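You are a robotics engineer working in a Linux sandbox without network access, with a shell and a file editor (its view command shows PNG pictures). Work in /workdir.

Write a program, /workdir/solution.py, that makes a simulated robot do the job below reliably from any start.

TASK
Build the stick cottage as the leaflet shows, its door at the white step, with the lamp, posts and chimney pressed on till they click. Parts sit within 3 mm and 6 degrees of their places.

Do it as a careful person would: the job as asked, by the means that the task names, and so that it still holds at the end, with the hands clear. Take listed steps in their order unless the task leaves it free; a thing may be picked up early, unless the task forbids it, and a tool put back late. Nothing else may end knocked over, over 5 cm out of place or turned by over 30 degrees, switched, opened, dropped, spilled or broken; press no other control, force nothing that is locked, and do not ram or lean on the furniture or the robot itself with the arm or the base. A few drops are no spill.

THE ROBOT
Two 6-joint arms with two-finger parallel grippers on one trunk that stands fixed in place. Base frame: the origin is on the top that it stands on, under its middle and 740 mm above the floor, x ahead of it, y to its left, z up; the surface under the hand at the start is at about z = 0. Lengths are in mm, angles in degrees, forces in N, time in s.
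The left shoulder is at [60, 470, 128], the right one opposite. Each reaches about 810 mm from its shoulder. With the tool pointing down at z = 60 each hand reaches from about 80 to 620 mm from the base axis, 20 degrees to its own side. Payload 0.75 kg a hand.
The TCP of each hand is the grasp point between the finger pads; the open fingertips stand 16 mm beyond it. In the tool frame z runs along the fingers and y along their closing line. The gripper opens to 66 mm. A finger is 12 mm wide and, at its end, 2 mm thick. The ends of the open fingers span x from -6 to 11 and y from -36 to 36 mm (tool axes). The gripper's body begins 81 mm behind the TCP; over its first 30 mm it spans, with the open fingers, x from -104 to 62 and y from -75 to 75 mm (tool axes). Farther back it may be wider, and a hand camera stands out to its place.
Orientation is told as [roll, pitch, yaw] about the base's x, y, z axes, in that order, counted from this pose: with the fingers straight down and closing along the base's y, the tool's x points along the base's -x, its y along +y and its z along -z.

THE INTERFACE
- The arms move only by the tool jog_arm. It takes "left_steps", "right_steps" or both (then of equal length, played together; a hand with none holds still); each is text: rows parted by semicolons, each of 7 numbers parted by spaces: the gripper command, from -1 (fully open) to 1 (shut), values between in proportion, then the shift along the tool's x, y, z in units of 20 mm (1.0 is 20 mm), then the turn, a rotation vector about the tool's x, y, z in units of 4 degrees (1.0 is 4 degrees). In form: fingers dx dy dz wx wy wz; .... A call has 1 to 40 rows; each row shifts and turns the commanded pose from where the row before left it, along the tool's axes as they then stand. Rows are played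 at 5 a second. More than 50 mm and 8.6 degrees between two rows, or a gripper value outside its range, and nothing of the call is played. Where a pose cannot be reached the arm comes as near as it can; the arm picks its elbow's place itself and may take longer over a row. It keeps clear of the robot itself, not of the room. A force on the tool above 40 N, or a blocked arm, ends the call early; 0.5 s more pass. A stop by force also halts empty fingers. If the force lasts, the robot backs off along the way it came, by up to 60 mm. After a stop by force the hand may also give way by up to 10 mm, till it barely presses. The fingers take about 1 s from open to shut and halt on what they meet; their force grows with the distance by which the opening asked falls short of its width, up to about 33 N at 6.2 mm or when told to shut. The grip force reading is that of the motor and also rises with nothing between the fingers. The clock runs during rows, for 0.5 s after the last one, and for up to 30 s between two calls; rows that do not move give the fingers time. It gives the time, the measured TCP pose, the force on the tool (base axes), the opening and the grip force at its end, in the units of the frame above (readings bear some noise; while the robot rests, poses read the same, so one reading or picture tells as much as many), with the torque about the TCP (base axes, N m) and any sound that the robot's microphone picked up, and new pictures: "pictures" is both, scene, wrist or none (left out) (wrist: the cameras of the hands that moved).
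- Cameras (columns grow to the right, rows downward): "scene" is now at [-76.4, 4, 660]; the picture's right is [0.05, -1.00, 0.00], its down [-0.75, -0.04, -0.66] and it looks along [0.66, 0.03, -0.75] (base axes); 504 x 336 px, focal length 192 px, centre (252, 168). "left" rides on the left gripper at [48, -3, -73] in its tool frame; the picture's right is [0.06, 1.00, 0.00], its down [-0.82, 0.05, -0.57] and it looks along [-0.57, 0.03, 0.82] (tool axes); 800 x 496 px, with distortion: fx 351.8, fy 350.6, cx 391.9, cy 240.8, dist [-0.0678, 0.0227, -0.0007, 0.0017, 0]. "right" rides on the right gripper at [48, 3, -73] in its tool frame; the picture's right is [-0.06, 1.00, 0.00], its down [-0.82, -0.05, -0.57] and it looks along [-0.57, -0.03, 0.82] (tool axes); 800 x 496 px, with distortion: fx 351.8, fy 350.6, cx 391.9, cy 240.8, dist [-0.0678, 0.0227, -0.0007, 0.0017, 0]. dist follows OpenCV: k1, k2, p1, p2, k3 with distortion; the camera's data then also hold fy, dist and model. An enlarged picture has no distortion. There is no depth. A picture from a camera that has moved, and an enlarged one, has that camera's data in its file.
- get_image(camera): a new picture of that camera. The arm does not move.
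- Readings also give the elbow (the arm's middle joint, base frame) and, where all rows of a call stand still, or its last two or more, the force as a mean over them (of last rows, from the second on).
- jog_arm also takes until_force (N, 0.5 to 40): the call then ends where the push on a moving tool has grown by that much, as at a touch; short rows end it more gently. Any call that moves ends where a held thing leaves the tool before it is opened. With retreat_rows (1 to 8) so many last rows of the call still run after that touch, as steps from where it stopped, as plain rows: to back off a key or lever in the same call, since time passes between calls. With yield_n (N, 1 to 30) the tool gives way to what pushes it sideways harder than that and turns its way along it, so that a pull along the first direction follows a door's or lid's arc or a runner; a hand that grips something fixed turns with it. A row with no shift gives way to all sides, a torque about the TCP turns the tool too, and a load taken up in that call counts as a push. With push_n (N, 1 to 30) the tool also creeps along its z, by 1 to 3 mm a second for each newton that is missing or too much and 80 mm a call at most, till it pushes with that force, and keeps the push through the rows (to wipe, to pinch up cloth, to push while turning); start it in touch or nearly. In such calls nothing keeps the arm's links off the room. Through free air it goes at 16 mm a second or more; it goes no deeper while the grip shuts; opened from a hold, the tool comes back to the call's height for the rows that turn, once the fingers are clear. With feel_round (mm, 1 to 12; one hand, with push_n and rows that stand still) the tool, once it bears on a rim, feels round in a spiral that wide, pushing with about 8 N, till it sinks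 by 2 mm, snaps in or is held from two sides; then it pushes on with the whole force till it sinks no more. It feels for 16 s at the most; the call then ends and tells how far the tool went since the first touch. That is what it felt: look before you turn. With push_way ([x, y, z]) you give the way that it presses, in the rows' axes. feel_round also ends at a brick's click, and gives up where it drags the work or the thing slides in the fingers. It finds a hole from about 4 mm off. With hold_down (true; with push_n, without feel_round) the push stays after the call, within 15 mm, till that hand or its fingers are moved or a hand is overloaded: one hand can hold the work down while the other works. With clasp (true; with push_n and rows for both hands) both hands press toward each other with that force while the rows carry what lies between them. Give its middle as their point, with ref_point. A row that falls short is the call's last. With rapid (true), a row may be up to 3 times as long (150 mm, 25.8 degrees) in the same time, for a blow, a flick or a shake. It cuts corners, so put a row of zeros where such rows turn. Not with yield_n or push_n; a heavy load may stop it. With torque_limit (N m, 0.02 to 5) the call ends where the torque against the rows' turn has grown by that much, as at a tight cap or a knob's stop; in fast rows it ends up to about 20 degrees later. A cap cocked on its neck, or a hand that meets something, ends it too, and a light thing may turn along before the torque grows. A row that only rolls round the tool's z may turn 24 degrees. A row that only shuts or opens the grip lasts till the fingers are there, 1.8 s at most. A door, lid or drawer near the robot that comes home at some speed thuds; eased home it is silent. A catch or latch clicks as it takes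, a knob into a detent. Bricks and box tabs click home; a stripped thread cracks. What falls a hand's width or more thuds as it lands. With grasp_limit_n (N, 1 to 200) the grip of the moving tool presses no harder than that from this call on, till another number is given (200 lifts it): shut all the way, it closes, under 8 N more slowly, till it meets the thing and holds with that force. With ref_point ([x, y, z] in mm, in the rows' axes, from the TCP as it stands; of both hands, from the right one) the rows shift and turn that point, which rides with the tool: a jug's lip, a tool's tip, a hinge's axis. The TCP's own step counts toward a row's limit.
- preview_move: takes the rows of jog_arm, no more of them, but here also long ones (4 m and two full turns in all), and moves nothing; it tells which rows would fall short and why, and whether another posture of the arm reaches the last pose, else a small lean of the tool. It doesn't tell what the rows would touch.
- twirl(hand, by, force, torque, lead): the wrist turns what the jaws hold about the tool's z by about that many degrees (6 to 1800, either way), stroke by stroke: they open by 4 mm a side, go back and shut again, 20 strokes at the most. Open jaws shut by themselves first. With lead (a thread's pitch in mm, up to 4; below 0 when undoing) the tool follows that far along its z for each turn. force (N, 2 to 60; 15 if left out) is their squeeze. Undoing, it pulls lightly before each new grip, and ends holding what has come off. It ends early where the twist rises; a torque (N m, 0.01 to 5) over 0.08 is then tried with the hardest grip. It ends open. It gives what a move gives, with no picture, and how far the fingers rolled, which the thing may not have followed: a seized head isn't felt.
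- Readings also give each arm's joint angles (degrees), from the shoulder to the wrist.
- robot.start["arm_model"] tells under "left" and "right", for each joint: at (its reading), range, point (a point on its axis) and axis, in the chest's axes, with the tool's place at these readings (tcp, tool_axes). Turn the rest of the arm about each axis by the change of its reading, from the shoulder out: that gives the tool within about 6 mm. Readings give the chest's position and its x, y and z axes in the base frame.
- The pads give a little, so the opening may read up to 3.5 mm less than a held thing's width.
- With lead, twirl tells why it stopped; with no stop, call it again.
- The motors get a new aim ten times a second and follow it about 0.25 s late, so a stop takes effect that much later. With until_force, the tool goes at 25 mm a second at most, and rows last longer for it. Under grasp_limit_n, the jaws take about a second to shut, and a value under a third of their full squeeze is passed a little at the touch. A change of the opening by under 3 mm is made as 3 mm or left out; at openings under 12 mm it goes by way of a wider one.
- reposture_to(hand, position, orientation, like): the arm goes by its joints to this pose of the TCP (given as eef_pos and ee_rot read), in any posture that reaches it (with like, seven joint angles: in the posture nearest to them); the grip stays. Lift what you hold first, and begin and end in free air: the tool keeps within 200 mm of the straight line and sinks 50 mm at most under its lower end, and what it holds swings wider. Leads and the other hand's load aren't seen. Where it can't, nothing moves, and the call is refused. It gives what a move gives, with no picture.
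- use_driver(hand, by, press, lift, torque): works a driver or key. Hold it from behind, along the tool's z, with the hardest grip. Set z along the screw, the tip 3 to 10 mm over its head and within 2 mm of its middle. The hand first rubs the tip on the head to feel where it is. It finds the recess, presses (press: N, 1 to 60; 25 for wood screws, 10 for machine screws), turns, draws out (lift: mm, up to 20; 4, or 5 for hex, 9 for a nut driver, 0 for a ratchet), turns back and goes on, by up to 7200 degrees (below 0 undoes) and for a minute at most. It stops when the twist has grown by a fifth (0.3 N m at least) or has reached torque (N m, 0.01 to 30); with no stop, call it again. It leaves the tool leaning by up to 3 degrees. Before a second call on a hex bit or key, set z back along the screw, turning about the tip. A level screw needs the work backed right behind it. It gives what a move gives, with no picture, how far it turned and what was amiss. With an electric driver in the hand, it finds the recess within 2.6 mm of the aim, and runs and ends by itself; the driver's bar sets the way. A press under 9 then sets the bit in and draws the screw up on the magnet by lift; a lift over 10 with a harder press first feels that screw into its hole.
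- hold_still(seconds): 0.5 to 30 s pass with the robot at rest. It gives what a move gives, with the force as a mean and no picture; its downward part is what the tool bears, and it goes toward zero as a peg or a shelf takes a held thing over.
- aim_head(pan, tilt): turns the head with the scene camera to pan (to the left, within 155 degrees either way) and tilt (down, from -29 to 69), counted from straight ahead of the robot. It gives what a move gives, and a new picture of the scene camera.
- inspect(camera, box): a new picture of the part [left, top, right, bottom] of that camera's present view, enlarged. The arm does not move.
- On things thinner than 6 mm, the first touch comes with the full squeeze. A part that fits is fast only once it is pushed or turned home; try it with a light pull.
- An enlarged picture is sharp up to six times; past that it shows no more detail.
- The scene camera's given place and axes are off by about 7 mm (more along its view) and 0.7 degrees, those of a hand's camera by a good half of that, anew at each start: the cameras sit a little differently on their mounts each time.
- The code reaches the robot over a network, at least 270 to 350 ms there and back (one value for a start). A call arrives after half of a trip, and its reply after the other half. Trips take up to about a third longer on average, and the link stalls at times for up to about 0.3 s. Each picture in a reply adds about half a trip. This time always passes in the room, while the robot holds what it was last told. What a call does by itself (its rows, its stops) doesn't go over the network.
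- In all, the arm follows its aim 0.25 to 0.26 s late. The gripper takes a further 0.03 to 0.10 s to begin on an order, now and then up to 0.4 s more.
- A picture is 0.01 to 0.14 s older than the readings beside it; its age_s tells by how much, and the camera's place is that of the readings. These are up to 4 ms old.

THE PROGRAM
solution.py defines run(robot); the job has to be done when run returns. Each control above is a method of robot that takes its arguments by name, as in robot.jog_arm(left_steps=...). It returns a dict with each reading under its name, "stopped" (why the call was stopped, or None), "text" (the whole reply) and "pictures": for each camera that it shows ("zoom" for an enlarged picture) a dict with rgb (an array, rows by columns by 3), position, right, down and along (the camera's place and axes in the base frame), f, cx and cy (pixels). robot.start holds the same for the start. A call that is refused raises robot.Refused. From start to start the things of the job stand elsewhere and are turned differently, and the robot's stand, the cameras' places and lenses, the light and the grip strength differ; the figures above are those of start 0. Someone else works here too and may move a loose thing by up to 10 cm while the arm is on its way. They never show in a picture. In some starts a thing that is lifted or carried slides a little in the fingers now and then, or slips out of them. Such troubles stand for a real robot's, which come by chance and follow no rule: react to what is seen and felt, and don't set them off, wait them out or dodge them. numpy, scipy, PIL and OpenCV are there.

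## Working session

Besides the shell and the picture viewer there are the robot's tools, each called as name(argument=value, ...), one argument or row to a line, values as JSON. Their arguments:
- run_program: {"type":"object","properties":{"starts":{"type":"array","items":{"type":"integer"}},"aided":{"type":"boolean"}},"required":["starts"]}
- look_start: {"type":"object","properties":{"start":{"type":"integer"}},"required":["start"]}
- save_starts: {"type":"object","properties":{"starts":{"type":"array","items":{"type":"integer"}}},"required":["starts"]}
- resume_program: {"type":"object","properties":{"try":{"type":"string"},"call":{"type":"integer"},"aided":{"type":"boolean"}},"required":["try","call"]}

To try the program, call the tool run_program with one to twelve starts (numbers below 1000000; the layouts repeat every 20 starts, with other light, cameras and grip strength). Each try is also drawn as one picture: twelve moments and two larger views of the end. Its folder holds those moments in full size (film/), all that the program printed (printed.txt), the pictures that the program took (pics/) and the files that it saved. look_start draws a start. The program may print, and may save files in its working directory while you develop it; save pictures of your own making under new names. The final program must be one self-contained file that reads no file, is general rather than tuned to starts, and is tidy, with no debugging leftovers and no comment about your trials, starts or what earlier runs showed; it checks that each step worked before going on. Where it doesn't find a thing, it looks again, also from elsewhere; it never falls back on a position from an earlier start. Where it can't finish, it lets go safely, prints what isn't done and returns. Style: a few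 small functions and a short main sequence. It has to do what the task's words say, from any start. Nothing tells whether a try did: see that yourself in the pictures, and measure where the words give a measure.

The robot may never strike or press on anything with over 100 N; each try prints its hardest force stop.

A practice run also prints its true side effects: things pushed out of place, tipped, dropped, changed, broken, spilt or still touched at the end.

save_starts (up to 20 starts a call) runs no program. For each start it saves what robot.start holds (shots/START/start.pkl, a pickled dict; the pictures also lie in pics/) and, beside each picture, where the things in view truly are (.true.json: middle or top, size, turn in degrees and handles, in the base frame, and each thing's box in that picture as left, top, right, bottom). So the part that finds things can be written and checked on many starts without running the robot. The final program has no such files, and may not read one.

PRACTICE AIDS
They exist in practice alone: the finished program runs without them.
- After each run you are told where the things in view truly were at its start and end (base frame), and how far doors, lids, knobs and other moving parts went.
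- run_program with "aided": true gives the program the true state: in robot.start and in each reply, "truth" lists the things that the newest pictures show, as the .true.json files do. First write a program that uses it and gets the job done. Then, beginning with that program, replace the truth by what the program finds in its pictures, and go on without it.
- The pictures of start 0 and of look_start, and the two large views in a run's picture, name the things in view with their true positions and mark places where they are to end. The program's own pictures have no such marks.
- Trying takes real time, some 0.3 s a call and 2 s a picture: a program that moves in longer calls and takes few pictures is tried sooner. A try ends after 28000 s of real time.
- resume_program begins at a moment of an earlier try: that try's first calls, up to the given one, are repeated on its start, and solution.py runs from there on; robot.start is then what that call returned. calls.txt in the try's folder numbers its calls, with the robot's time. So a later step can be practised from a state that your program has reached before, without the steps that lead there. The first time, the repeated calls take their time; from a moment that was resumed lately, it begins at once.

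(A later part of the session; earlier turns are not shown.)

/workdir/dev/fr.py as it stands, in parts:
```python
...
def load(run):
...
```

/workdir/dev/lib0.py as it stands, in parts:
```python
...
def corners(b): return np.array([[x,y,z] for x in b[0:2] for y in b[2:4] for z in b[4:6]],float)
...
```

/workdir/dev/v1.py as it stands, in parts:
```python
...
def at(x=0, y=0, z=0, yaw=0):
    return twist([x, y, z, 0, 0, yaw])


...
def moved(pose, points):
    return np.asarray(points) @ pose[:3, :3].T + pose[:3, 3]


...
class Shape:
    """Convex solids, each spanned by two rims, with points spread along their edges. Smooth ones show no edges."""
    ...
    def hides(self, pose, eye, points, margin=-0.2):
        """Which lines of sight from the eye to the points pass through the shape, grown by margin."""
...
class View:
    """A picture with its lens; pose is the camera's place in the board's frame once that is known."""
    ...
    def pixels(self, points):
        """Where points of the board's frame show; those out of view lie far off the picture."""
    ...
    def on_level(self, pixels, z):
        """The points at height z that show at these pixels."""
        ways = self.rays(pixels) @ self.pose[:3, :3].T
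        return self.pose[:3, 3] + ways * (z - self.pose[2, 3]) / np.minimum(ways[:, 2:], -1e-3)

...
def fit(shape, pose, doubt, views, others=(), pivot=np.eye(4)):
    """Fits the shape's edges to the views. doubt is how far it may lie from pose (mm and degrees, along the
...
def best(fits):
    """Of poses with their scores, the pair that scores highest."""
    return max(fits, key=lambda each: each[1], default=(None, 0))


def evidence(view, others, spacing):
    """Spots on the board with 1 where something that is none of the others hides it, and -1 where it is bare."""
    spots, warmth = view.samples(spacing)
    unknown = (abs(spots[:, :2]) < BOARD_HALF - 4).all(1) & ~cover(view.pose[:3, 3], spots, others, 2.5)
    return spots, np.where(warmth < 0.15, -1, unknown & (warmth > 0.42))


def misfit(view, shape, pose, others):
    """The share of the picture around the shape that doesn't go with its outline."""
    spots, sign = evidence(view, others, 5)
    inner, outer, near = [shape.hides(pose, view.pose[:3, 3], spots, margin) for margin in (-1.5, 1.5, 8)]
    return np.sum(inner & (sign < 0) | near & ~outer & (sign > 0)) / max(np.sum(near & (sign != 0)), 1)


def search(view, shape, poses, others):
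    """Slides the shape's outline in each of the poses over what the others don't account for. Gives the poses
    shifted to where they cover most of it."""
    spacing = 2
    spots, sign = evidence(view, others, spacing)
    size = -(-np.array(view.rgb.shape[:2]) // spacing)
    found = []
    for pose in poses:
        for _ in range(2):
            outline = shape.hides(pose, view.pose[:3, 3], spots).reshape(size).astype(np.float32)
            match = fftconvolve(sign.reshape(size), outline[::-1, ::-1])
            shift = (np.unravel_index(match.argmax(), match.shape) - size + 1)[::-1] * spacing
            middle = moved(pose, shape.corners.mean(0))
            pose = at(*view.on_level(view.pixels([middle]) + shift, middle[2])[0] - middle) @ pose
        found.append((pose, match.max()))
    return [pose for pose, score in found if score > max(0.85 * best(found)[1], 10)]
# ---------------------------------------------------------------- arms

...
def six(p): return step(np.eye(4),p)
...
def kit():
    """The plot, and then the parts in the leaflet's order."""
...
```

run_program(
  starts=[2,7,10],
  aided=true,
)

```text
start 2: the program ran to its end; ended at 142 s after 55 calls; force stops 0; side effects: none; picture: runs/059_start2/film.png
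truly, at the start (base frame, mm): cottage plot middle [317.0, 17.0, 29.0], turned -89.0 degrees; plain wall middle [375.0, 323.0, 54.0], turned 1.0 degrees; window wall middle [259.0, 261.0, 54.0], turned 1.0 degrees; window wall middle [384.0, -297.0, 54.0], turned 1.0 degrees; door wall middle [267.0, -299.0, 54.0], turned 1.0 degrees; cottage roof middle [365.0, -178.0, 50.0], turned -89.0 degrees; battery puck lamp middle [230.0, -135.0, 32.0], turned -89.0 degrees; grooved post middle [270.0, 141.0, 59.0], turned -89.0 degrees; grooved post middle [360.0, 142.0, 59.0], turned -89.0 degrees; grooved post middle [270.0, 196.0, 59.0], turned -89.0 degrees; grooved post middle [360.0, 197.0, 59.0], turned -89.0 degrees; chimney stack middle [231.0, -220.0, 34.0], turned -89.0 degrees; blue craft board middle [317.0, 17.0, 16.0], turned -89.0 degrees; stick cottage leaflet middle [589.0, 16.0, 133.0], turned -90.0 degrees
truly, at the end (base frame, mm): cottage plot middle [275.0, 38.0, 29.0], turned -82.0 degrees; plain wall middle [375.0, 323.0, 54.0], turned 1.0 degrees; window wall middle [259.0, 261.0, 54.0], turned 1.0 degrees; window wall middle [384.0, -297.0, 54.0], turned 1.0 degrees; door wall middle [267.0, -299.0, 54.0], turned 1.0 degrees; cottage roof middle [365.0, -178.0, 50.0], turned -89.0 degrees; battery puck lamp middle [245.0, -104.0, 32.0], turned -89.0 degrees; grooved post middle [270.0, 141.0, 59.0], turned -89.0 degrees; grooved post middle [360.0, 142.0, 59.0], turned -89.0 degrees; grooved post middle [270.0, 196.0, 59.0], turned -89.0 degrees; grooved post middle [360.0, 197.0, 59.0], turned -89.0 degrees; chimney stack middle [231.0, -220.0, 34.0], turned -89.0 degrees; blue craft board middle [317.0, 17.0, 16.0], turned -89.0 degrees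; stick cottage leaflet middle [589.0, 16.0, 133.0], turned -90.0 degrees
      look left True [-1.07  1.39  1.14 -1.68  0.16 -1.18] [ 0.  0.  0. -0.  0. -0.]
      look right True [-3.18  3.02 -2.41 -0.76 -1.39  1.23] [-0.1   0.02 -0.03 -0.   -0.02 -0.  ]
      look left True [ 1.    0.69 -0.21 -0.72 -0.18  0.34] [-0.01  0.05 -0.05 -0.02 -0.    0.  ]
      look right True [-0.11 -1.32 -0.06  0.42 -0.12 -0.39] [-0.02 -0.02 -0.02  0.01 -0.   -0.01]
scene 150 [-11.46   0.19  16.41   0.05   0.72   0.14]
===== lamp lean 0 t 17.8
      look right True [ 2.39  1.09 -1.37 -0.15 -0.31 -0.15] [-0.03  0.   -0.02  0.   -0.03 -0.01]
  seen [ 0.25 -0.05  0.22 -0.03 -0.26  0.03] 0.98 0.0
  seen [ 0.03  0.08  0.2   0.04 -0.02  0.01] 0.99 0.0
  at grasp [-0.78 -0.1   1.36  0.43  0.17  0.05]
  held [-0.66  0.02  2.48  0.7  -0.25 -0.02] w 38.4
LAMP TO [ -74.72 -119.96   19.42    0.01   -0.28    0.04]
PLOT BY (-50, 20)
===== lamp lean 0 t 97.7
  seen [ 0.99  1.44 -0.03  0.01  0.04 -0.  ] 0.07 0.39
Looking again, for with the lamp it is not where it was.
  truth [('cottage plot', [275.0, 38.0, 29.0], -82.0, 0), ('battery puck lamp', [245.0, -104.0, 32.0], -89.0, 0)]
  find lamp [(array([ -89.34, -148.43,   -0.42]), 0.1, 0.42), (array([-98.94,  61.69,   0.24]), 0.22, 0.23), (array([-98.96,  61.76,  14.75]), 0.22, 0.24)]
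  find lamp [(array([ -91.19, -149.3 ,   -0.71]), 0.08, 0.42), (array([-91.25,  51.96,   0.14]), 0.22, 0.14), (array([-91.17,  52.07,  15.11]), 0.22, 0.14)]
  find lamp [(array([ -88.39, -150.81,   -0.66]), 0.1, 0.41), (array([-93.88,  61.55,  -0.04]), 0.29, 0.18), (array([-93.95,  61.59,  14.54]), 0.28, 0.18)]
Stopped at the lamp: the lamp is not seen standing on the board. Not built in: lamp, back right post, front right post, back left post, front left post, plain wall, left window wall, right window wall, door wall, roof, chimney
CLICKS 0 t 141.6

start 7: the program ran to its end; ended at 902 s after 435 calls; force stops 0; side effects: none; picture: runs/059_start7/film.png
truly, at the start (base frame, mm): cottage plot middle [264.0, 30.0, 29.0], turned -90.0 degrees; plain wall middle [326.0, 335.0, 54.0], turned 0.0 degrees; window wall middle [209.0, 275.0, 54.0], turned 0.0 degrees; window wall middle [326.0, -285.0, 54.0], turned 0.0 degrees; door wall middle [209.0, -285.0, 54.0], turned 0.0 degrees; cottage roof middle [309.0, -165.0, 50.0], turned -90.0 degrees; battery puck lamp middle [174.0, -120.0, 32.0], turned -90.0 degrees; grooved post middle [219.0, 155.0, 59.0], turned -90.0 degrees; grooved post middle [309.0, 155.0, 59.0], turned -90.0 degrees; grooved post middle [219.0, 210.0, 59.0], turned -90.0 degrees; grooved post middle [309.0, 210.0, 59.0], turned -90.0 degrees; chimney stack middle [174.0, -205.0, 34.0], turned -90.0 degrees; blue craft board middle [264.0, 30.0, 16.0], turned -90.0 degrees; stick cottage leaflet middle [537.0, 3.0, 133.0], turned -88.0 degrees
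truly, at the end (base frame, mm): cottage plot middle [291.0, 21.0, 29.0], turned -96.0 degrees; plain wall middle [336.0, 16.0, 68.0], turned -96.0 degrees; window wall middle [296.0, 66.0, 68.0], turned -6.0 degrees; window wall middle [286.0, -23.0, 68.0], turned -6.0 degrees; door wall middle [247.0, 26.0, 68.0], turned 84.0 degrees; cottage roof middle [292.0, 22.0, 125.0], turned -96.0 degrees; battery puck lamp middle [291.0, 21.0, 46.0], turned -82.0 degrees; grooved post middle [241.0, -19.0, 63.0], turned -96.0 degrees; grooved post middle [331.0, -29.0, 63.0], turned -96.0 degrees; grooved post middle [251.0, 71.0, 63.0], turned -96.0 degrees; grooved post middle [341.0, 61.0, 63.0], turned -97.0 degrees; chimney stack middle [289.0, -9.0, 160.0], turned -95.0 degrees; blue craft board middle [264.0, 30.0, 16.0], turned -90.0 degrees; stick cottage leaflet middle [537.0, 3.0, 133.0], turned -88.0 degrees
6.74 -10.06  -6.24] 1 0.72
     held change [ 0.16  0.04  0.14  0.06 -0.22 -0.06] 0.83 1
  in by sight [ 0.38  0.92 57.91  0.09  0.    0.05]
  ends [-39.54  -0.31  57.85  41.46  -0.24  57.97]
  down [ 0.62  0.78  0.75  0.25 -0.23 -0.12]
     plot plot [27.35 -9.26 -6.34] 1 0.72
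  FINAL door wall [-0.24  0.21  0.96  0.14 -0.31  0.11] 0.92
===== roof lean 10 t 789.5
  seen [ 0.04 -0.29 -0.15 -0.14 -0.06 -0.07] 0.92 0.0
  seen [ 0.01  0.41 -0.17  0.22  0.06 -0.01] 0.92 0.0
  at grasp [ 1.08  0.5  -0.5   0.22  0.01 -0.07]
  held [ 0.24  1.52  1.09  0.19 -0.21 -0.1 ] w 4.9
     plot plot [27.6  -9.44 -6.29] 1 0.77
     held change [ 0.22 -0.29  0.67 -0.08 -0.07 -0.09] 0.7 5
   by sight   [ -1.29   1.31 -11.29   0.2   -0.01   0.4 ]
   by reading [ 0.18 -0.77 -1.79  0.11  0.1   0.17]
   by reading [ 0.38 -0.89  0.31  0.11  0.1   0.08]
   by reading [-0.43 -0.07 -1.47  0.12  0.2   0.09]
     plot plot [27.55 -9.43 -6.34] 1 0.78
     held change [-0.25 -0.   -0.16  0.07  0.16  0.02] 0.79 5
   by sight   [-0.19 -0.02 -1.27  0.05  0.05  0.02]
  in [ 0.19  0.54  0.55  0.05 -0.15  0.1 ]
     plot plot [27.53 -9.38 -6.31] 1 0.77
     held change [ 0.14 -0.01  0.09 -0.01 -0.11 -0.01] 0.73 1
  in by sight [ 0.4   0.48  0.61  0.02 -0.25  0.06]
  down [ 0.4   0.48  0.61  0.02 -0.25  0.06]
     plot plot [27.53 -9.34 -6.27] 1 0.82
  FINAL roof [ 0.19  0.07  0.51  0.03 -0.21 -0.04] 0.78
===== chimney lean 0 t 845.5
  seen [ 0.06  0.02 -0.14  0.08 -0.19 -0.01] 0.87 0.0
  seen [-0.03  0.16 -0.13 -0.07  0.08 -0.08] 0.92 0.0
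  at grasp [ 1.43  0.49  0.91 -0.17 -0.13  0.34]
  held [ 0.16  1.04  1.48 -0.27 -0.23  0.18] w 16.6
     plot roof [27.92 -9.31 -6.29] 1 0.67
     held change [ 0.19 -0.34  0.81  0.26 -0.16 -0.8 ] 0.87 5
   by sight   [ -0.04  -0.04 -10.29  -0.18  -0.02   0.68]
   by reading [ 0.12  0.13 -0.31 -0.01 -0.05  0.12]
     plot roof [27.85 -9.29 -6.28] 1 0.63
     held change [-0.04 -0.04  0.03 -0.02  0.03  0.05] 0.82 5
   by sight   [ 0.05  0.2  -0.33 -0.   -0.08  0.09]
  in [ 0.07 -0.15  2.4   0.08 -0.13 -0.05]
     plot roof [27.82 -9.36 -6.27] 3 0.57
     held change [ 0.09  0.03 -0.01  0.04 -0.18 -0.21] 0.81 1
  in by sight [ 0.21 -0.14  2.4   0.09 -0.32 -0.29]
  down [ 0.21 -0.14  2.4   0.09 -0.32 -0.29]
  press 5 [ 0.59 -0.25  1.88  0.06 -0.52 -0.3 ]
      !! 890.0 None ['heard: snap'] w 16.6
  press 15 [ 0.54  0.45  0.77  0.05 -0.61 -0.21]
     plot roof [28.32 -8.69 -6.12] 1 0.69
  FINAL chimney [ 0.1   0.01  0.61  0.25 -0.42 -0.21] 0.82
CLICKS 6 t 901.8

start 10: the program ran to its end; ended at 808 s after 403 calls; force stops 0; side effects: none; picture: runs/059_start10/film.png
truly, at the start (base frame, mm): cottage plot middle [314.0, -20.0, 29.0], turned -90.0 degrees; plain wall middle [376.0, 285.0, 54.0], turned 0.0 degrees; window wall middle [259.0, 225.0, 54.0], turned 0.0 degrees; window wall middle [376.0, -335.0, 54.0], turned 0.0 degrees; door wall middle [259.0, -335.0, 54.0], turned 0.0 degrees; cottage roof middle [359.0, -215.0, 50.0], turned -90.0 degrees; battery puck lamp middle [224.0, -170.0, 32.0], turned -90.0 degrees; grooved post middle [269.0, 105.0, 59.0], turned -90.0 degrees; grooved post middle [359.0, 105.0, 59.0], turned -90.0 degrees; grooved post middle [269.0, 160.0, 59.0], turned -90.0 degrees; grooved post middle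 [359.0, 160.0, 59.0], turned -90.0 degrees; chimney stack middle [224.0, -255.0, 34.0], turned -90.0 degrees; blue craft board middle [314.0, -20.0, 16.0], turned -90.0 degrees; stick cottage leaflet middle [595.0, -9.0, 133.0], turned -92.0 degrees
truly, at the end (base frame, mm): cottage plot middle [274.0, 3.0, 29.0], turned -82.0 degrees; plain wall middle [319.0, 9.0, 68.0], turned -82.0 degrees; window wall middle [268.0, 48.0, 68.0], turned 8.0 degrees; window wall middle [280.0, -42.0, 68.0], turned 8.0 degrees; door wall middle [230.0, -3.0, 68.0], turned 98.0 degrees; cottage roof middle [275.0, 4.0, 125.0], turned -82.0 degrees; battery puck lamp middle [274.0, 3.0, 46.0], turned -68.0 degrees; grooved post middle [236.0, -48.0, 63.0], turned -82.0 degrees; grooved post middle [325.0, -35.0, 63.0], turned -80.0 degrees; grooved post middle [224.0, 41.0, 63.0], turned -82.0 degrees; grooved post middle [313.0, 54.0, 63.0], turned -82.0 degrees; chimney stack middle [279.0, -27.0, 160.0], turned -81.0 degrees; blue craft board middle [314.0, -20.0, 16.0], turned -90.0 degrees; stick cottage leaflet middle [595.0, -9.0, 133.0], turned -92.0 degrees
.79
  FINAL door wall [ 0.29 -0.67 -0.24 -0.57 -0.06 -0.01] 0.97
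===== roof lean 0 t 679.2
  seen [ 0.01 -0.27 -0.17 -0.29 -0.03 -0.04] 0.89 0.0
  seen [-0.03  0.24 -0.05  0.21 -0.    0.05] 0.88 0.0
  at grasp [ 0.92 -1.38 -0.19  0.06  0.47 -0.25]
  held [-0.05  1.62  0.88  0.56  0.09 -0.24] w 5.2
     plot plot [-39.36  23.17   8.04] 1 0.79
     held change [ 0.12 -0.08  0.11  0.06 -0.06 -0.05] 0.8 5
   by sight   [  0.45  -0.66 -11.95  -0.    -0.13   0.4 ]
   by reading [-0.94 -0.68  1.41  0.11 -0.01  0.15]
   by reading [-0.7   0.41  0.75  0.19  0.2   0.15]
   by reading [ 1.13  0.73 -0.78  0.11 -0.11  0.15]
   by reading [-0.61 -0.19  0.92  0.29  0.2   0.06]
     plot plot [-39.38  23.16   8.02] 1 0.81
     held change [-0.05 -0.05 -0.08  0.04  0.01  0.11] 0.79 5
   by sight   [-0.5  -0.04  1.05  0.26  0.18 -0.05]
  in [-0.06 -0.39  2.45 -0.26 -0.19  0.05]
     plot plot [-39.4   23.15   8.03] 1 0.82
     held change [ 0.1   0.01  0.12  0.08 -0.04 -0.02] 0.79 1
  in by sight [ 0.12 -0.27  2.62 -0.17 -0.22  0.03]
  down [ 0.12 -0.27  2.62 -0.17 -0.22  0.03]
     plot plot [-39.44  23.13   8.04] 1 0.83
  FINAL roof [ 0.26  0.    0.13  0.11 -0.06  0.04] 0.82
===== chimney lean 0 t 735.6
  seen [ 0.15  0.11 -0.21  0.11 -0.26  0.  ] 0.9 0.0
  seen [-0.15 -0.02 -0.18 -0.16  0.1  -0.02] 0.91 0.0
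  at grasp [-0.77  0.3   0.2  -0.12  0.    0.05]
  held [-0.01  0.04  1.68 -0.1   0.1   0.26] w 16.8
     plot roof [-39.29  23.22   8.16] 1 0.73
     held change [ 0.24 -0.33  0.44 -0.12 -0.36 -0.76] 0.87 5
   by sight   [-0.31  1.9  -9.91  0.3   0.12  1.21]
   by reading [-0.92 -1.11  0.83  0.32  0.48 -0.18]
   by reading [ 0.89 -0.6   0.02  0.26 -0.03 -0.19]
   by reading [ 1.39  1.33  3.82  0.76 -0.09 -0.21]
   by reading [-1.41 -1.   -2.52  0.12  0.46 -0.16]
   by reading [-0.24 -0.37 -1.9   0.14  0.26 -0.28]
     plot roof [-39.38  23.07   8.1 ] 1 0.75
     held change [-0.17  0.22 -0.34  0.13  0.23  0.38] 0.87 5
   by sight   [-0.09 -0.71 -1.5   0.05  0.   -0.72]
  in [-0.2   0.74  4.82 -0.15 -0.02  0.72]
     plot roof [-39.37  23.35   8.17] 1 0.7
     held change [ 0.1  -0.11  0.29  0.05 -0.15 -0.3 ] 0.83 1
  in by sight [-0.13  0.38  5.17 -0.06 -0.18  0.36]
  down [-0.13  0.38  5.17 -0.06 -0.18  0.36]
  press 5 [-0.4  -0.37  1.81 -0.38  0.    0.38]
      !! 795.1 None ['heard: snap'] w 16.8
  press 15 [-0.63 -0.67  0.54 -0.58  0.09  0.38]
     plot roof [-39.4   23.47   8.08] 1 0.77
  FINAL chimney [ 0.03 -0.02  0.24 -0.14 -0.35  0.33] 0.88
CLICKS 6 t 807.1
```

```bash
cd /workdir; python3 - <<'E'
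p='dev/p3_vision.py'; s=open(p).read()
old=s[s.index("def search("):]
new='''def search(view, shape, poses, others):
    """Slides the shape's outline in each of the poses over what the others don't account for. Gives the poses
    shifted to where they cover most of it and leave least of it around them."""
    spacing = 2
    size = -(-np.array(view.rgb.shape[:2]) // spacing)
    spots, sign = evidence(view, others, spacing)
    sign, found = sign.reshape(size), []
    for pose in poses:
        for _ in range(2):
            outline, near = [shape.hides(pose, view.pose[:3, 3], spots, margin)[::-1].reshape(size) * 1.0 for margin in (0, 6)]
            match = fftconvolve(sign, outline) - fftconvolve(sign.clip(0), near - outline)
            shift = (np.unravel_index(match.argmax(), match.shape) - size + 1)[::-1] * spacing
            middle = moved(pose, shape.corners.mean(0))
            pose = at(*view.on_level(view.pixels([middle]) + shift, middle[2])[0] - middle) @ pose
        found.append((pose, match.max()))
    return [pose for pose, score in found if score > max(0.85 * best(found)[1], 10)]
'''
s=s.replace(old,new); open(p,'w').write(s)
E
./mk; ls runs/*/d0*.pkl; cat > dev/tf.py <<'E'
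import sys,pickle,glob,time
exec(open('/workdir/dev/v1.py').read())
for f in sorted(glob.glob('/workdir/runs/0[45]*/d0*find*.pkl')):
    name,d,home,others=pickle.load(open(f,'rb'))
    v=View(dict(rgb=d['rgb'], f=d['focal'], fy=d['lens'][1, 1], cx=d['lens'][0, 2], cy=d['lens'][1, 2], dist=d['dist'], right=[1, 0, 0], down=[0, 1, 0], along=[0, 0, 1], position=[0, 0, 0]),d['pose'])
    others=[(Shape(*s),p) for s,p in others]
    part=next(p for p in kit() if p.name==name[5:]); t=time.time()
    turns=[home@at(yaw=y) for y in range(0,part.kind.turns.step,15)]
    fits=[fit(part.shape,p,[3,3,.01,.01,.01,5],[v],others) for p in search(v,part.shape,turns,others)]
    print(f[14:],[(six(p)[[0,1,5]].round().tolist(),round(float(s),2),round(float(misfit(v,part.shape,p,others)),2)) for p,s in fits][:4],round(time.time()-t,1))
E
./py dev/tf.py | cut -c1-260
```

```text
runs/022_start15/d001_lamp.pkl
runs/022_start15/d006_back_right_post.pkl
runs/022_start3/d001_lamp.pkl
runs/022_start3/d002_lamp.pkl
runs/022_start3/d003_lamp.pkl
runs/022_start3/d004_lamp.pkl
runs/023_start15/d001_back_right_post.pkl
runs/023_start15/d008_front_right_post.pkl
runs/023_start15/d016_back_left_post.pkl
runs/023_start15/d023_front_left_post.pkl
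runs/023_start3/d001_back_right_post.pkl
runs/023_start3/d008_front_right_post.pkl
runs/023_start3/d016_back_left_post.pkl
runs/023_start3/d027_front_left_post.pkl
runs/023_start4/d001_back_right_post.pkl
runs/023_start4/d009_front_right_post.pkl
runs/023_start4/d016_back_left_post.pkl
runs/023_start4/d026_front_left_post.pkl
runs/024_start15/d001_lamp.pkl
runs/024_start15/d006_back_right_post.pkl
runs/024_start15/d011_front_right_post.pkl
runs/024_start15/d018_back_left_post.pkl
runs/024_start15/d023_front_left_post.pkl
runs/024_start15/d028_plain_wall.pkl
runs/024_start15/d033_left_window_wall.pkl
runs/024_start15/d039_right_window_wall.pkl
runs/024_start15/d040_right_window_wall.pkl
runs/024_start15/d041_right_window_wall.pkl
runs/024_start15/d042_right_window_wall.pkl
runs/024_start3/d001_lamp.pkl
runs/024_start3/d006_back_right_post.pkl
runs/024_start3/d012_front_right_post.pkl
runs/024_start3/d017_back_left_post.pkl
runs/024_start3/d022_front_left_post.pkl
runs/024_start3/d027_plain_wall.pkl
runs/024_start3/d028_plain_wall.pkl
runs/024_start3/d033_left_window_wall.pkl
runs/024_start3/d038_right_window_wall.pkl
runs/024_start3/d039_right_window_wall.pkl
runs/024_start3/d040_right_window_wall.pkl
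runs/024_start3/d041_right_window_wall.pkl
runs/025_start15/d001_lamp.pkl
runs/025_start15/d007_back_right_post.pkl
runs/025_start15/d012_front_right_post.pkl
runs/025_start15/d017_back_left_post.pkl
runs/025_start15/d023_front_left_post.pkl
runs/025_start15/d028_plain_wall.pkl
runs/025_start15/d033_left_window_wall.pkl
runs/025_start15/d041_right_window_wall.pkl
runs/025_start15/d046_door_wall.pkl
runs/025_start15/d055_roof.pkl
runs/025_start15/d060_chimney.pkl
runs/025_start3/d001_lamp.pkl
runs/025_start3/d007_back_right_post.pkl
runs/025_start3/d012_front_right_post.pkl
runs/025_start3/d018_back_left_post.pkl
runs/025_start3/d023_front_left_post.pkl
runs/025_start3/d037_plain_wall.pkl
runs/025_start3/d042_left_window_wall.pkl
runs/025_start3/d047_right_window_wall.pkl
runs/025_start3/d052_door_wall.pkl
runs/025_start3/d058_roof.pkl
runs/025_start3/d064_chimney.pkl
runs/025_start4/d001_lamp.pkl
runs/025_start4/d006_back_right_post.pkl
runs/025_start4/d011_front_right_post.pkl
runs/025_start4/d016_back_left_post.pkl
runs/025_start4/d034_front_left_post.pkl
runs/025_start4/d040_plain_wall.pkl
runs/025_start4/d045_left_window_wall.pkl
runs/025_start4/d051_right_window_wall.pkl
runs/025_start4/d057_door_wall.pkl
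runs/025_start4/d062_roof.pkl
runs/025_start4/d063_roof.pkl
runs/025_start4/d068_chimney.pkl
runs/026_start4/d001_back_right_post.pkl
runs/026_start4/d008_front_right_post.pkl
runs/026_start4/d012_back_left_post.pkl
runs/026_start4/d018_front_left_post.pkl
runs/040_start11/d005_find_back_right_post.pkl
runs/046_start2019/d016_find_plot.pkl
runs/046_start2019/d017_find_plot.pkl
runs/046_start2019/d018_find_plot.pkl
runs/049_start4001/d046_find_roof.pkl
runs/050_start4007/d044_find_chimney.pkl
runs/059_start10/d001_find_lamp.pkl
runs/059_start10/d002_find_lamp.pkl
runs/059_start10/d003_find_plot.pkl
runs/059_start2/d001_find_lamp.pkl
runs/059_start2/d002_find_lamp.pkl
runs/059_start2/d003_find_lamp.pkl
runs/059_start7/d001_find_lamp.pkl
runs/059_start7/d002_find_plot.pkl
040_start11/d005_find_back_right_post.pkl [([45.0, 125.0, 5.0], 0.82, 0.0), ([51.0, 127.0, 39.0], 0.4, 0.01), ([49.0, 128.0, 49.0], 0.43, 0.02), ([45.0, 125.0, 94.0], 0.83, 0.0)] 2.7
046_start2019/d016_find_plot.pkl [] 2.7
046_start2019/d017_find_plot.pkl [([8.0, 216.0, -0.0], 0.36, 0.27), ([2.0, 235.0, 11.0], 0.07, 0.22), ([-125.0, 178.0, 49.0], 0.07, 0.04), ([-114.0, 182.0, 59.0], 0.1, 0.04)] 9.3
046_start2019/d018_find_plot.pkl [([-46.0, -16.0, 1.0], 0.3, 0.07), ([-48.0, -81.0, 16.0], 0.09, 0.1), ([-38.0, -83.0, 24.0], 0.17, 0.13), ([-41.0, -81.0, 46.0], 0.05, 0.13)] 11.7
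049_start4001/d046_find_roof.pkl [([66.0, -136.0, 4.0], 0.83, 0.01), ([66.0, -136.0, 4.0], 0.83, 0.01), ([58.0, -139.0, 93.0], 0.28, 0.03), ([66.0, -136.0, -176.0], 0.67, 0.01)] 7.2
050_start4007/d044_find_chimney.pkl [([-37.0, -273.0, 12.0], 0.77, 0.0), ([-37.0, -273.0, 14.0], 0.79, 0.0), ([-37.0, -273.0, 16.0], 0.78, 0.0)] 1.4
059_start10/d001_find_lamp.pkl [([-75.0, -120.0, 0.0], 0.97, 0.0), ([-75.0, -120.0, 15.0], 0.98, 0.0)] 1.2
059_start10/d002_find_lamp.pkl [([-75.0, -119.0, -0.0], 0.96, 0.0), ([-75.0, -119.0, 15.0], 0.95, 0.0)] 2.9
059_start10/d003_find_plot.pkl [([-40.0, 20.0, 7.0], 0.92, 0.0), ([-40.0, 20.0, 7.0], 0.9, 0.0), ([-40.0, 20.0, 97.0], 0.81, 0.0), ([-40.0, 20.0, 97.0], 0.81, 0.0)] 3.8
059_start2/d001_find_lamp.pkl [([-74.0, -120.0, 0.0], 0.98, 0.0), ([-74.0, -120.0, 15.0], 0.97, 0.0)] 1.0
059_start2/d002_find_lamp.pkl [([-91.0, 53.0, 0.0], 0.23, 0.14), ([-91.0, 53.0, 15.0], 0.23, 0.16)] 2.8
059_start2/d003_find_lamp.pkl [([-74.0, -120.0, -0.0], 0.94, 0.0), ([-74.0, -120.0, 15.0], 0.96, 0.0)] 2.9
059_start7/d001_find_lamp.pkl [([-121.0, -191.0, 0.0], 0.98, 0.0), ([-121.0, -191.0, 15.0], 0.97, 0.0)] 1.2
059_start7/d002_find_plot.pkl [([28.0, -16.0, -8.0], 0.93, 0.0), ([28.0, -17.0, 82.0], 0.84, 0.0), ([28.0, -17.0, 82.0], 0.81, 0.0), ([28.0, -16.0, 172.0], 0.85, 0.0)] 4.0
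```

```bash
cd /workdir; ls runs/050_start4008/film | head -20; ls runs/050_start4008/pics | wc -l; python3 -c "
import json
for t in json.load(open('shots/2011/pics/000_scene.true.json')) if isinstance(json.load(open('shots/2011/pics/000_scene.true.json')),list) else json.load(open('shots/2011/pics/000_scene.true.json')).get('things'):
    print(t)
" | cut -c1-330
```

```text
00_0s.png
01_41s.png
02_66s.png
03_104s.png
04_141s.png
05_202s.png
06_259s.png
07_361s.png
08_450s.png
09_619s.png
10_733s.png
11_849s.png
412
{'name': 'cottage plot', 'centre': [364.0, 30.0, 29.0], 'size': [132.0, 132.0, 19.0], 'yaw': -90.0, 'tilt': 0, 'foot_top_z': [19.0, 38.0], 'box': [226, 181, 272, 221]}
{'name': 'plain wall', 'centre': [426.0, 335.0, 54.0], 'size': [81.0, 4.0, 70.0], 'yaw': 0.0, 'tilt': 0, 'foot_top_z': [19.0, 89.0], 'box': [146, 159, 160, 191]}
{'name': 'window wall', 'centre': [309.0, 275.0, 54.0], 'size': [81.0, 4.0, 70.0], 'yaw': 0.0, 'tilt': 0, 'foot_top_z': [19.0, 89.0], 'box': [154, 189, 169, 225]}
{'name': 'window wall', 'centre': [426.0, -285.0, 54.0], 'size': [81.0, 4.0, 70.0], 'yaw': 0.0, 'tilt': 0, 'foot_top_z': [19.0, 89.0], 'box': [347, 164, 360, 197]}
{'name': 'door wall', 'centre': [309.0, -285.0, 54.0], 'size': [81.0, 4.0, 70.0], 'yaw': 0.0, 'tilt': 0, 'foot_top_z': [19.0, 89.0], 'box': [356, 195, 371, 232]}
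{'name': 'cottage roof', 'centre': [409.0, -165.0, 50.0], 'size': [110.0, 112.0, 61.0], 'yaw': -90.0, 'tilt': 0, 'foot_top_z': [19.0, 80.0], 'box': [294, 175, 334, 205]}
{'name': 'battery puck lamp', 'centre': [274.0, -120.0, 32.0], 'size': [40.0, 40.0, 26.0], 'yaw': -90.0, 'tilt': 0, 'foot_top_z': [19.0, 45.0], 'box': [295, 220, 310, 236]}
{'name': 'grooved post', 'centre': [319.0, 155.0, 59.0], 'size': [16.0, 16.0, 80.0], 'yaw': -90.0, 'tilt': 0, 'foot_top_z': [19.0, 99.0], 'box': [200, 194, 210, 213]}
{'name': 'grooved post', 'centre': [409.0, 155.0, 59.0], 'size': [16.0, 16.0, 80.0], 'yaw': -90.0, 'tilt': 0, 'foot_top_z': [19.0, 99.0], 'box': [205, 170, 214, 189]}
{'name': 'grooved post', 'centre': [319.0, 210.0, 59.0], 'size': [16.0, 16.0, 80.0], 'yaw': -90.0, 'tilt': 0, 'foot_top_z': [19.0, 99.0], 'box': [179, 194, 191, 213]}
{'name': 'grooved post', 'centre': [409.0, 210.0, 59.0], 'size': [16.0, 16.0, 80.0], 'yaw': -90.0, 'tilt': 0, 'foot_top_z': [19.0, 99.0], 'box': [186, 169, 197, 188]}
{'name': 'chimney stack', 'centre': [274.0, -205.0, 34.0], 'size': [21.0, 21.0, 30.0], 'yaw': -90.0, 'tilt': 0, 'foot_top_z': [19.0, 49.0], 'box': [329, 222, 340, 234]}
{'name': 'blue craft board', 'centre': [364.0, 30.0, 16.0], 'size': [740.0, 300.0, 31.0], 'yaw': -90.0, 'tilt': 0, 'foot_top_z': [0.0, 31.0], 'box': [111, 163, 388, 256]}
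{'name': 'stick cottage leaflet', 'centre': [641.0, 65.0, 133.0], 'size': [420.0, 193.0, 265.0], 'yaw': -86.0, 'tilt': 0, 'foot_top_z': [0.0, 265.0], 'box': [177, 71, 307, 163]}
```

View /workdir/runs/050_start4008/film.png

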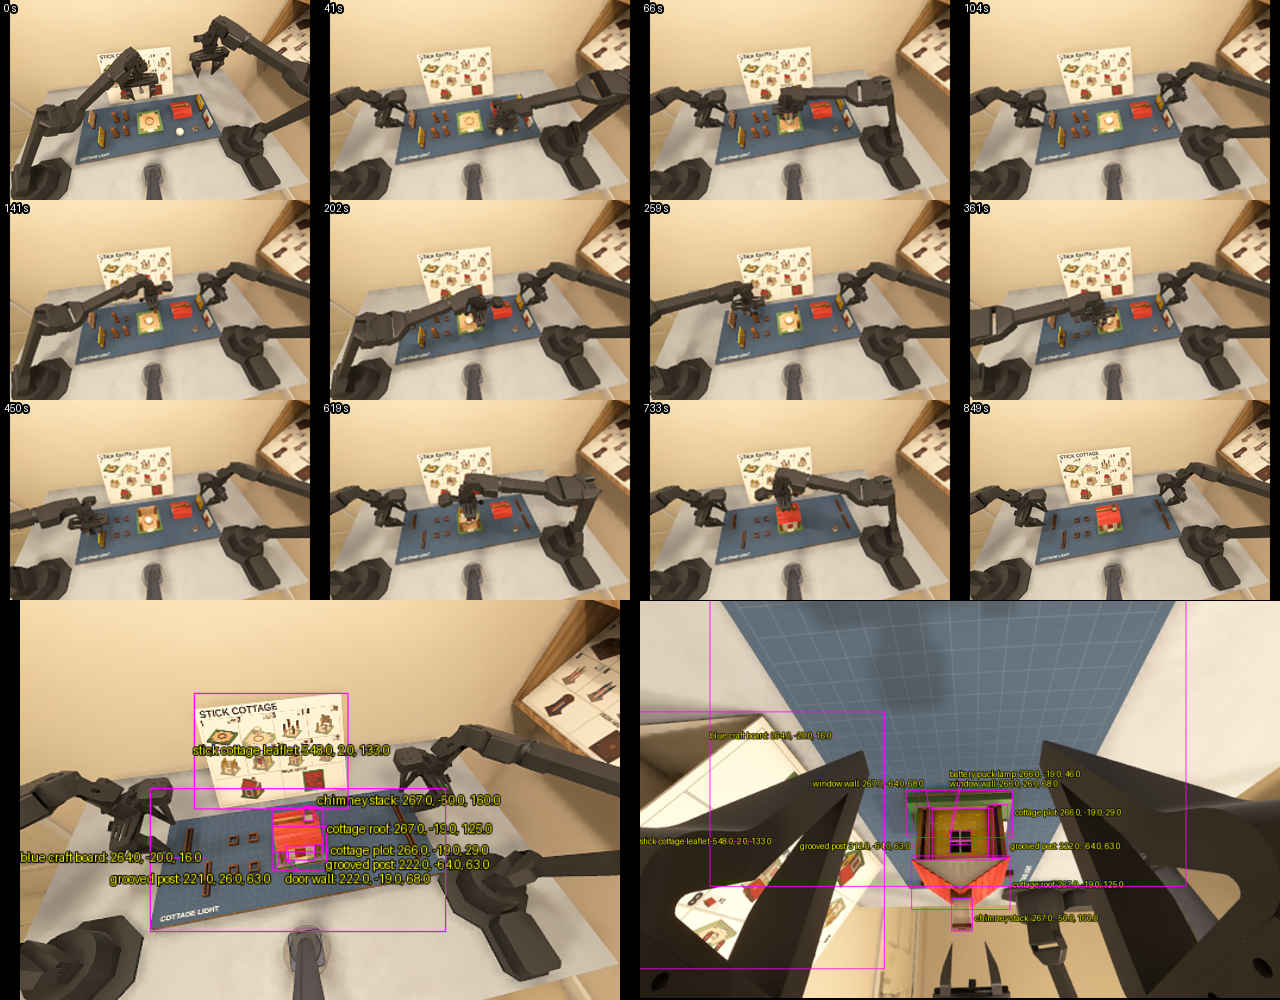

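```bash
cd /workdir; ls; cat mk; wc -l dev/p*.py dev/hooks.py; cat dev/p6_job.py
```

```text
chk
dev
dev_bak_0930
dev_bak_1445
dev_bak_1615
dev_bak_1820
dev_bak_2010
lg
mk
pics
py
runs
shots
solution.py
start0
#!/bin/bash
cd /workdir/dev; cat p1_geometry.py p2_shapes.py p3_vision.py p4_hand.py hooks.py p5_site.py p6_job.py > v1.py; cat v1.py "$@" > ../solution.py
   60 dev/p1_geometry.py
   67 dev/p2_shapes.py
  270 dev/p3_vision.py
  252 dev/p4_hand.py
  197 dev/p5_site.py
  252 dev/p6_job.py
    4 dev/pic.py
   16 dev/plot.py
   87 dev/hooks.py
 1205 total


# ---------------------------------------------------------------- the job

def plan(site, hand, part):
    """The most upright grasp with which the arm reaches the part and its place, and the place as it is then turned."""
    kind = part.kind
    for lean in range(0, 60, 5):
        found = []
        for grasp in (kind.grasp(yaw, lean) for yaw in kind.yaws):
            start = part.pose @ grasp
            if hand.elbow_at(at(z=55) @ start) < 35 or site.gap(moved(start, gripper(kind.width + 20).points), hand, part) < 4:
                continue
            for place in (part.place @ at(yaw=turn) for turn in kind.turns):
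                end = part.base.pose @ place @ grasp
                elbow = hand.elbow_at(at(z=kind.depth + 16) @ end)
                if elbow >= 40 and site.gap(moved(end, gripper(kind.width + 12).points), hand, part) > 1:
                    found.append((norm(step(start, end)[3:]) / 90 + end[0, 0] + start[0, 0] / 2 - elbow / 30, grasp, place))
        if found:
            print('=====', part.name, 'lean', lean, 't', hand.reply['time'])  #dbg
            return min(found, key=lambda each: each[0])[1:]
    raise Trouble("the arm reaches it with no grasp")


def check_grip(hand, part):
    if not max(part.kind.width - 4, 0.6) < hand.width < part.kind.width + 2:
        raise Setback("it is not in the fingers")


def descend(hand, goal, height):
    """Settles at this height over the goal, and goes straight down to it."""
    for _ in range(4):
        hand.come_in(at(z=height) @ goal, (0, 0, -1))
        miss = apart(hand.pose, goal)
        if norm(miss[:2]) < 1.2:
            break
    hand.go(at(z=miss[2]) @ hand.pose, pace=6)


def take(site, hand, part):
    """Picks the part up and notes how it sits in the fingers."""
    part.grasp, part.place = plan(site, hand, part)
    hand.grip(part.kind.width + 20)
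    height = part.shape.corners[:, 2].max() - part.grasp[2, 3] + 10
    site.travel(hand, at(z=height + 10) @ part.pose @ part.grasp)
    site.spot(hand, part, 3)
    descend(hand, part.pose @ part.grasp, height)
    site.spot(hand, part, 1)
    print('  at grasp', step(part.pose @ part.grasp, hand.pose))  #dbg
    hand.grip(0)
    check_grip(hand, part)
    part.home = part.pose
    part.pose = fit(part.shape, part.pose, [1.5, 1.5, 0.3, 1, 1, 1.5], [hand.look()], site.around(part))[0]
    hand.load, part.held = part, inv(hand.pose) @ part.pose
    print('  held', step(inv(part.grasp), part.held), 'w', hand.width)  #dbg
    hand.go(at(z=20) @ hand.pose, pace=6)


def release(hand):
    """Opens the fingers a little and draws them back."""
    hand.grip(hand.load.kind.width + 12)
    hand.load = None
    hand.go(hand.pose @ at(z=-45), pace=8)


def measure(site, hand, part, hanging=True):
    """Looks where the part's base is, and how the part has slid and turned between the flat pads."""
    check_grip(hand, part)
    part.pose = hand.pose @ part.held
    views = site.views(hand, moved(part.pose, [0, 0, 10]))
    site.track(part.base, views)
    pads = at(z=-part.kind.reach)
    slid = step(pads, part.held @ part.grasp @ pads) * [1, 0.5, 1, 0, 1, 0]
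    expected = hand.pose @ pads @ twist(slid) @ inv(part.grasp @ pads)
    play, drops = (2, (0, 4, 8, 12, -4)) if hanging else (0.2, (0,))
    fits = [fit(part.shape, expected @ at(z=-drop), [play, 0.5, play, 0.6, 3, 0.6], views, site.around(part), part.grasp @ pads)
            for drop in drops]
    part.pose, share = best((pose, share - norm(step(expected, pose)) / 300) for pose, share in fits)
    print('     held change', step(hand.pose @ part.held, part.pose), round(share, 2), len(fits))  #dbg
    keep(part.name, views, [(part.shape, part.pose), (part.base.shape, part.base.pose)], site.around(part))  #dbg
    collect('measure' if hanging else 'in', site, part, views)  #dbg
    if share < 0.35:
        raise Setback("it is not made out in the fingers")
    part.held = inv(hand.pose) @ part.pose


def off_by(hand, part):
    """How far the held part is from its place, by the arm's readings."""
    return apart(part.goal, hand.pose @ part.held)


def way_in(part):
    """The poses through which a part goes into the mouth of its seat. A wall goes in corner by corner."""
    top = part.goal @ at(z=part.kind.depth)
    if part.shape is not WALL:
        return [top @ at(z=4), top @ at(z=-5)]
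    side = 1 if part.held[0, 0] > 0 else -1
    tilted = [top @ twist([side * x, 0, z, 0, side * 5, 0]) @ at(-side * 40.5) for x, z in ((39, 4), (41.2, -8))]
    return [*tilted, top @ at(z=-12)]


def line_up(site, hand, part):
    """Brings the part just over its seat, till the cameras find it there."""
    def miss():
        return apart(hand.pose @ part.held, way_in(part)[0])

    measure(site, hand, part)
    print('   by sight  ', miss())  #dbg
    way = apart(*way_in(part)[:2])[:3]
    change = miss()
    for attempt in range(16):
        hand.come_in(shifted(hand.pose @ part.held, change) @ inv(part.held), way / norm(way))
        limit = np.array([1, 1, 3, 1.3, 1.3, 1.3]) * (0.6 + 0.03 * attempt) * (1 if part.shape in (WALL, ROOF) else 1.4)
        print('   by reading', miss())  #dbg
        if (abs(miss()) < limit).all():
            measure(site, hand, part)
            print('   by sight  ', miss())  #dbg
            if (abs(miss()) < limit).all():
                return
        change = miss() * np.where(abs(miss()) > limit, np.where(abs(miss()) > 2 * limit, 1, 0.75), [0.5, 0.5, 0.5, 0, 0, 0])
    raise Setback("the hand does not settle over its seat")


def enter(hand, part):
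    """Lowers the lined-up part into the mouth of its seat, and slides it lightly about while it hangs on the edge."""
    first, *rest = way_in(part)
    off = at(z=first[2, 3] - part.pose[2, 3]) @ part.pose @ inv(first)
    hand.go(*[off @ pose @ inv(part.held) for pose in rest], pace=2.5)
    print('  in', off_by(hand, part))  #dbg
    for i in range(1, 8):
        height = off_by(hand, part)[2]
        if height < part.kind.caught - 0.5:
            return
        aside = 0.3 * np.sqrt(i) * np.array([np.cos(2.4 * i), np.sin(2.4 * i)])
        hand.go(part.goal @ at(*aside, height - 1.3) @ inv(part.held), pace=1)
        print('  STIRRED', off_by(hand, part))  #dbg


def is_caught(site, hand, part):
    """Whether the cameras find the part in the mouth of its seat; a wall has to be in both grooves."""
    measure(site, hand, part, hanging=False)
    print('  in by sight', off_by(hand, part))  #dbg
    if part.shape is WALL:
        ends = moved(inv(part.goal) @ part.pose, [(-40.5, 0, 0), (40.5, 0, 0)])
        print('  ends', ends.ravel())  #dbg
        return abs(ends[:, 1]).max() < 2.2 and ends[:, 2].max() < part.kind.depth - 4
    return off_by(hand, part)[2] < part.kind.caught


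def send_home(site, hand, part, clicks):
    """Takes the part from the mouth of its seat to the bottom, pressing harder till so many clicks hold."""
    if part.shape is WALL:
        hand.go(part.goal @ at(z=1) @ inv(part.held), pace=5)
    print('  down', off_by(hand, part))  #dbg
    if part.name == 'chimney': save_state(site, 'in')  #dbg
    for force in (5, 15, 18, 21, 24, 27, 27) * part.kind.clicks:
        if site.clicks < clicks and norm(off_by(hand, part)[:3]) < 12:
            hand.press(force, part.held[:3, 3])
            print('  press', force, off_by(hand, part))  #dbg


def put(site, hand, part):
    """Carries the held part to its place, seats it and lets go. One that clicks has to be heard."""
    site.travel(hand, at(z=12) @ way_in(part)[0] @ inv(part.held))
    snaps, clicks = hand.snaps, site.clicks + 1
    for _ in range(8):
        line_up(site, hand, part)
        if part.name in ('chimney', 'door wall'): save_state(site, 'lined ' + part.name)  #dbg
        enter(hand, part)
        if part.kind.clicks and hand.snaps > snaps or is_caught(site, hand, part):
            send_home(site, hand, part, clicks)
        if hand.snaps > snaps if part.kind.clicks else off_by(hand, part)[2] < min(part.kind.caught, 7):
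            part.pose = part.goal
            return release(hand)
        print('  AGAIN')  #dbg
        hand.go(at(z=part.kind.depth + 16 - off_by(hand, part)[2]) @ hand.pose, pace=4)
    raise Trouble("it does not go into its seat")


def confirm(site, hand, part):
    """Whether the part, now let go, sits at its place."""
    views = site.views(hand, moved(part.pose, [0, 0, 30]))
    site.track(part.base, views)
    pose, share = fit(part.shape, part.goal, [1.5, 1.5, 2, 1.5, 1.5, 2], views, site.around(part))
    miss = step(part.goal, pose)
    print('  FINAL', part.name, miss, round(share, 2))  #dbg
    keep(part.name + ' final', views, [(part.shape, pose), (part.base.shape, part.base.pose)], site.around(part))  #dbg
    collect('final', site, part, views)  #dbg
    if part.kind.clicks or share > 0.4 and norm(miss[:3]) < 3.5 and norm(miss[3:]) < 5:
        part.pose = part.goal
        return True
    if share < 0.4:
        raise Setback("it is not seen at its place")
    part.pose = pose
    return False


def recover(site, hand, part):
    """After a setback: looks for the part's base if the part is still held, and else for the part."""
    try:
        check_grip(hand, part)
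    except Setback:
        hand.load = None
        hand.grip(part.kind.width + 20)
    truth(site, (part.name.split()[-1], 'plot'))  #dbg
    if not hand.load:
        return site.find(hand, part)
    site.stand_by(hand)
    try:
        site.track(part.base, site.views(hand, part.base.pose[:3, 3]))
    except Setback:
        site.find(hand, site.plot)


def build_in(site, part):
    hand = site.hands[part.hand]
    site.stand_by(hand.other)
    for _ in range(5):
        try:
            if not hand.load:
                take(site, hand, part)
            put(site, hand, part)
            if confirm(site, hand, part):
                return site.add(part)
        except Setback as setback:
            print(f"Looking again, for with the {part.name} {setback}.")
            recover(site, hand, part)
    raise Trouble("it could not be put in place")


def clear_away(site, hand):
    """Sets what the hand still holds down where it came from, and parks the hand."""
    if hand.load:
        goal = hand.load.home @ inv(hand.load.held)
        site.travel(hand, at(z=30) @ goal)
        descend(hand, goal, 18)
        release(hand)
    site.stand_by(hand)


def run(robot):
    site = Site(robot)
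    try:
        site.survey()
        while site.todo:
            build_in(site, site.todo[0])
    except (Trouble, robot.Refused) as trouble:
        print(f"Stopped at the {site.todo[0].name}: {trouble}. Not built in:", ", ".join(part.name for part in site.todo))
    for hand in site.hands.values():
        with suppress(Trouble, robot.Refused):
            clear_away(site, hand)
    print('CLICKS', site.clicks, 't', hand.reply['time']); save_moves(site)  #dbg
```

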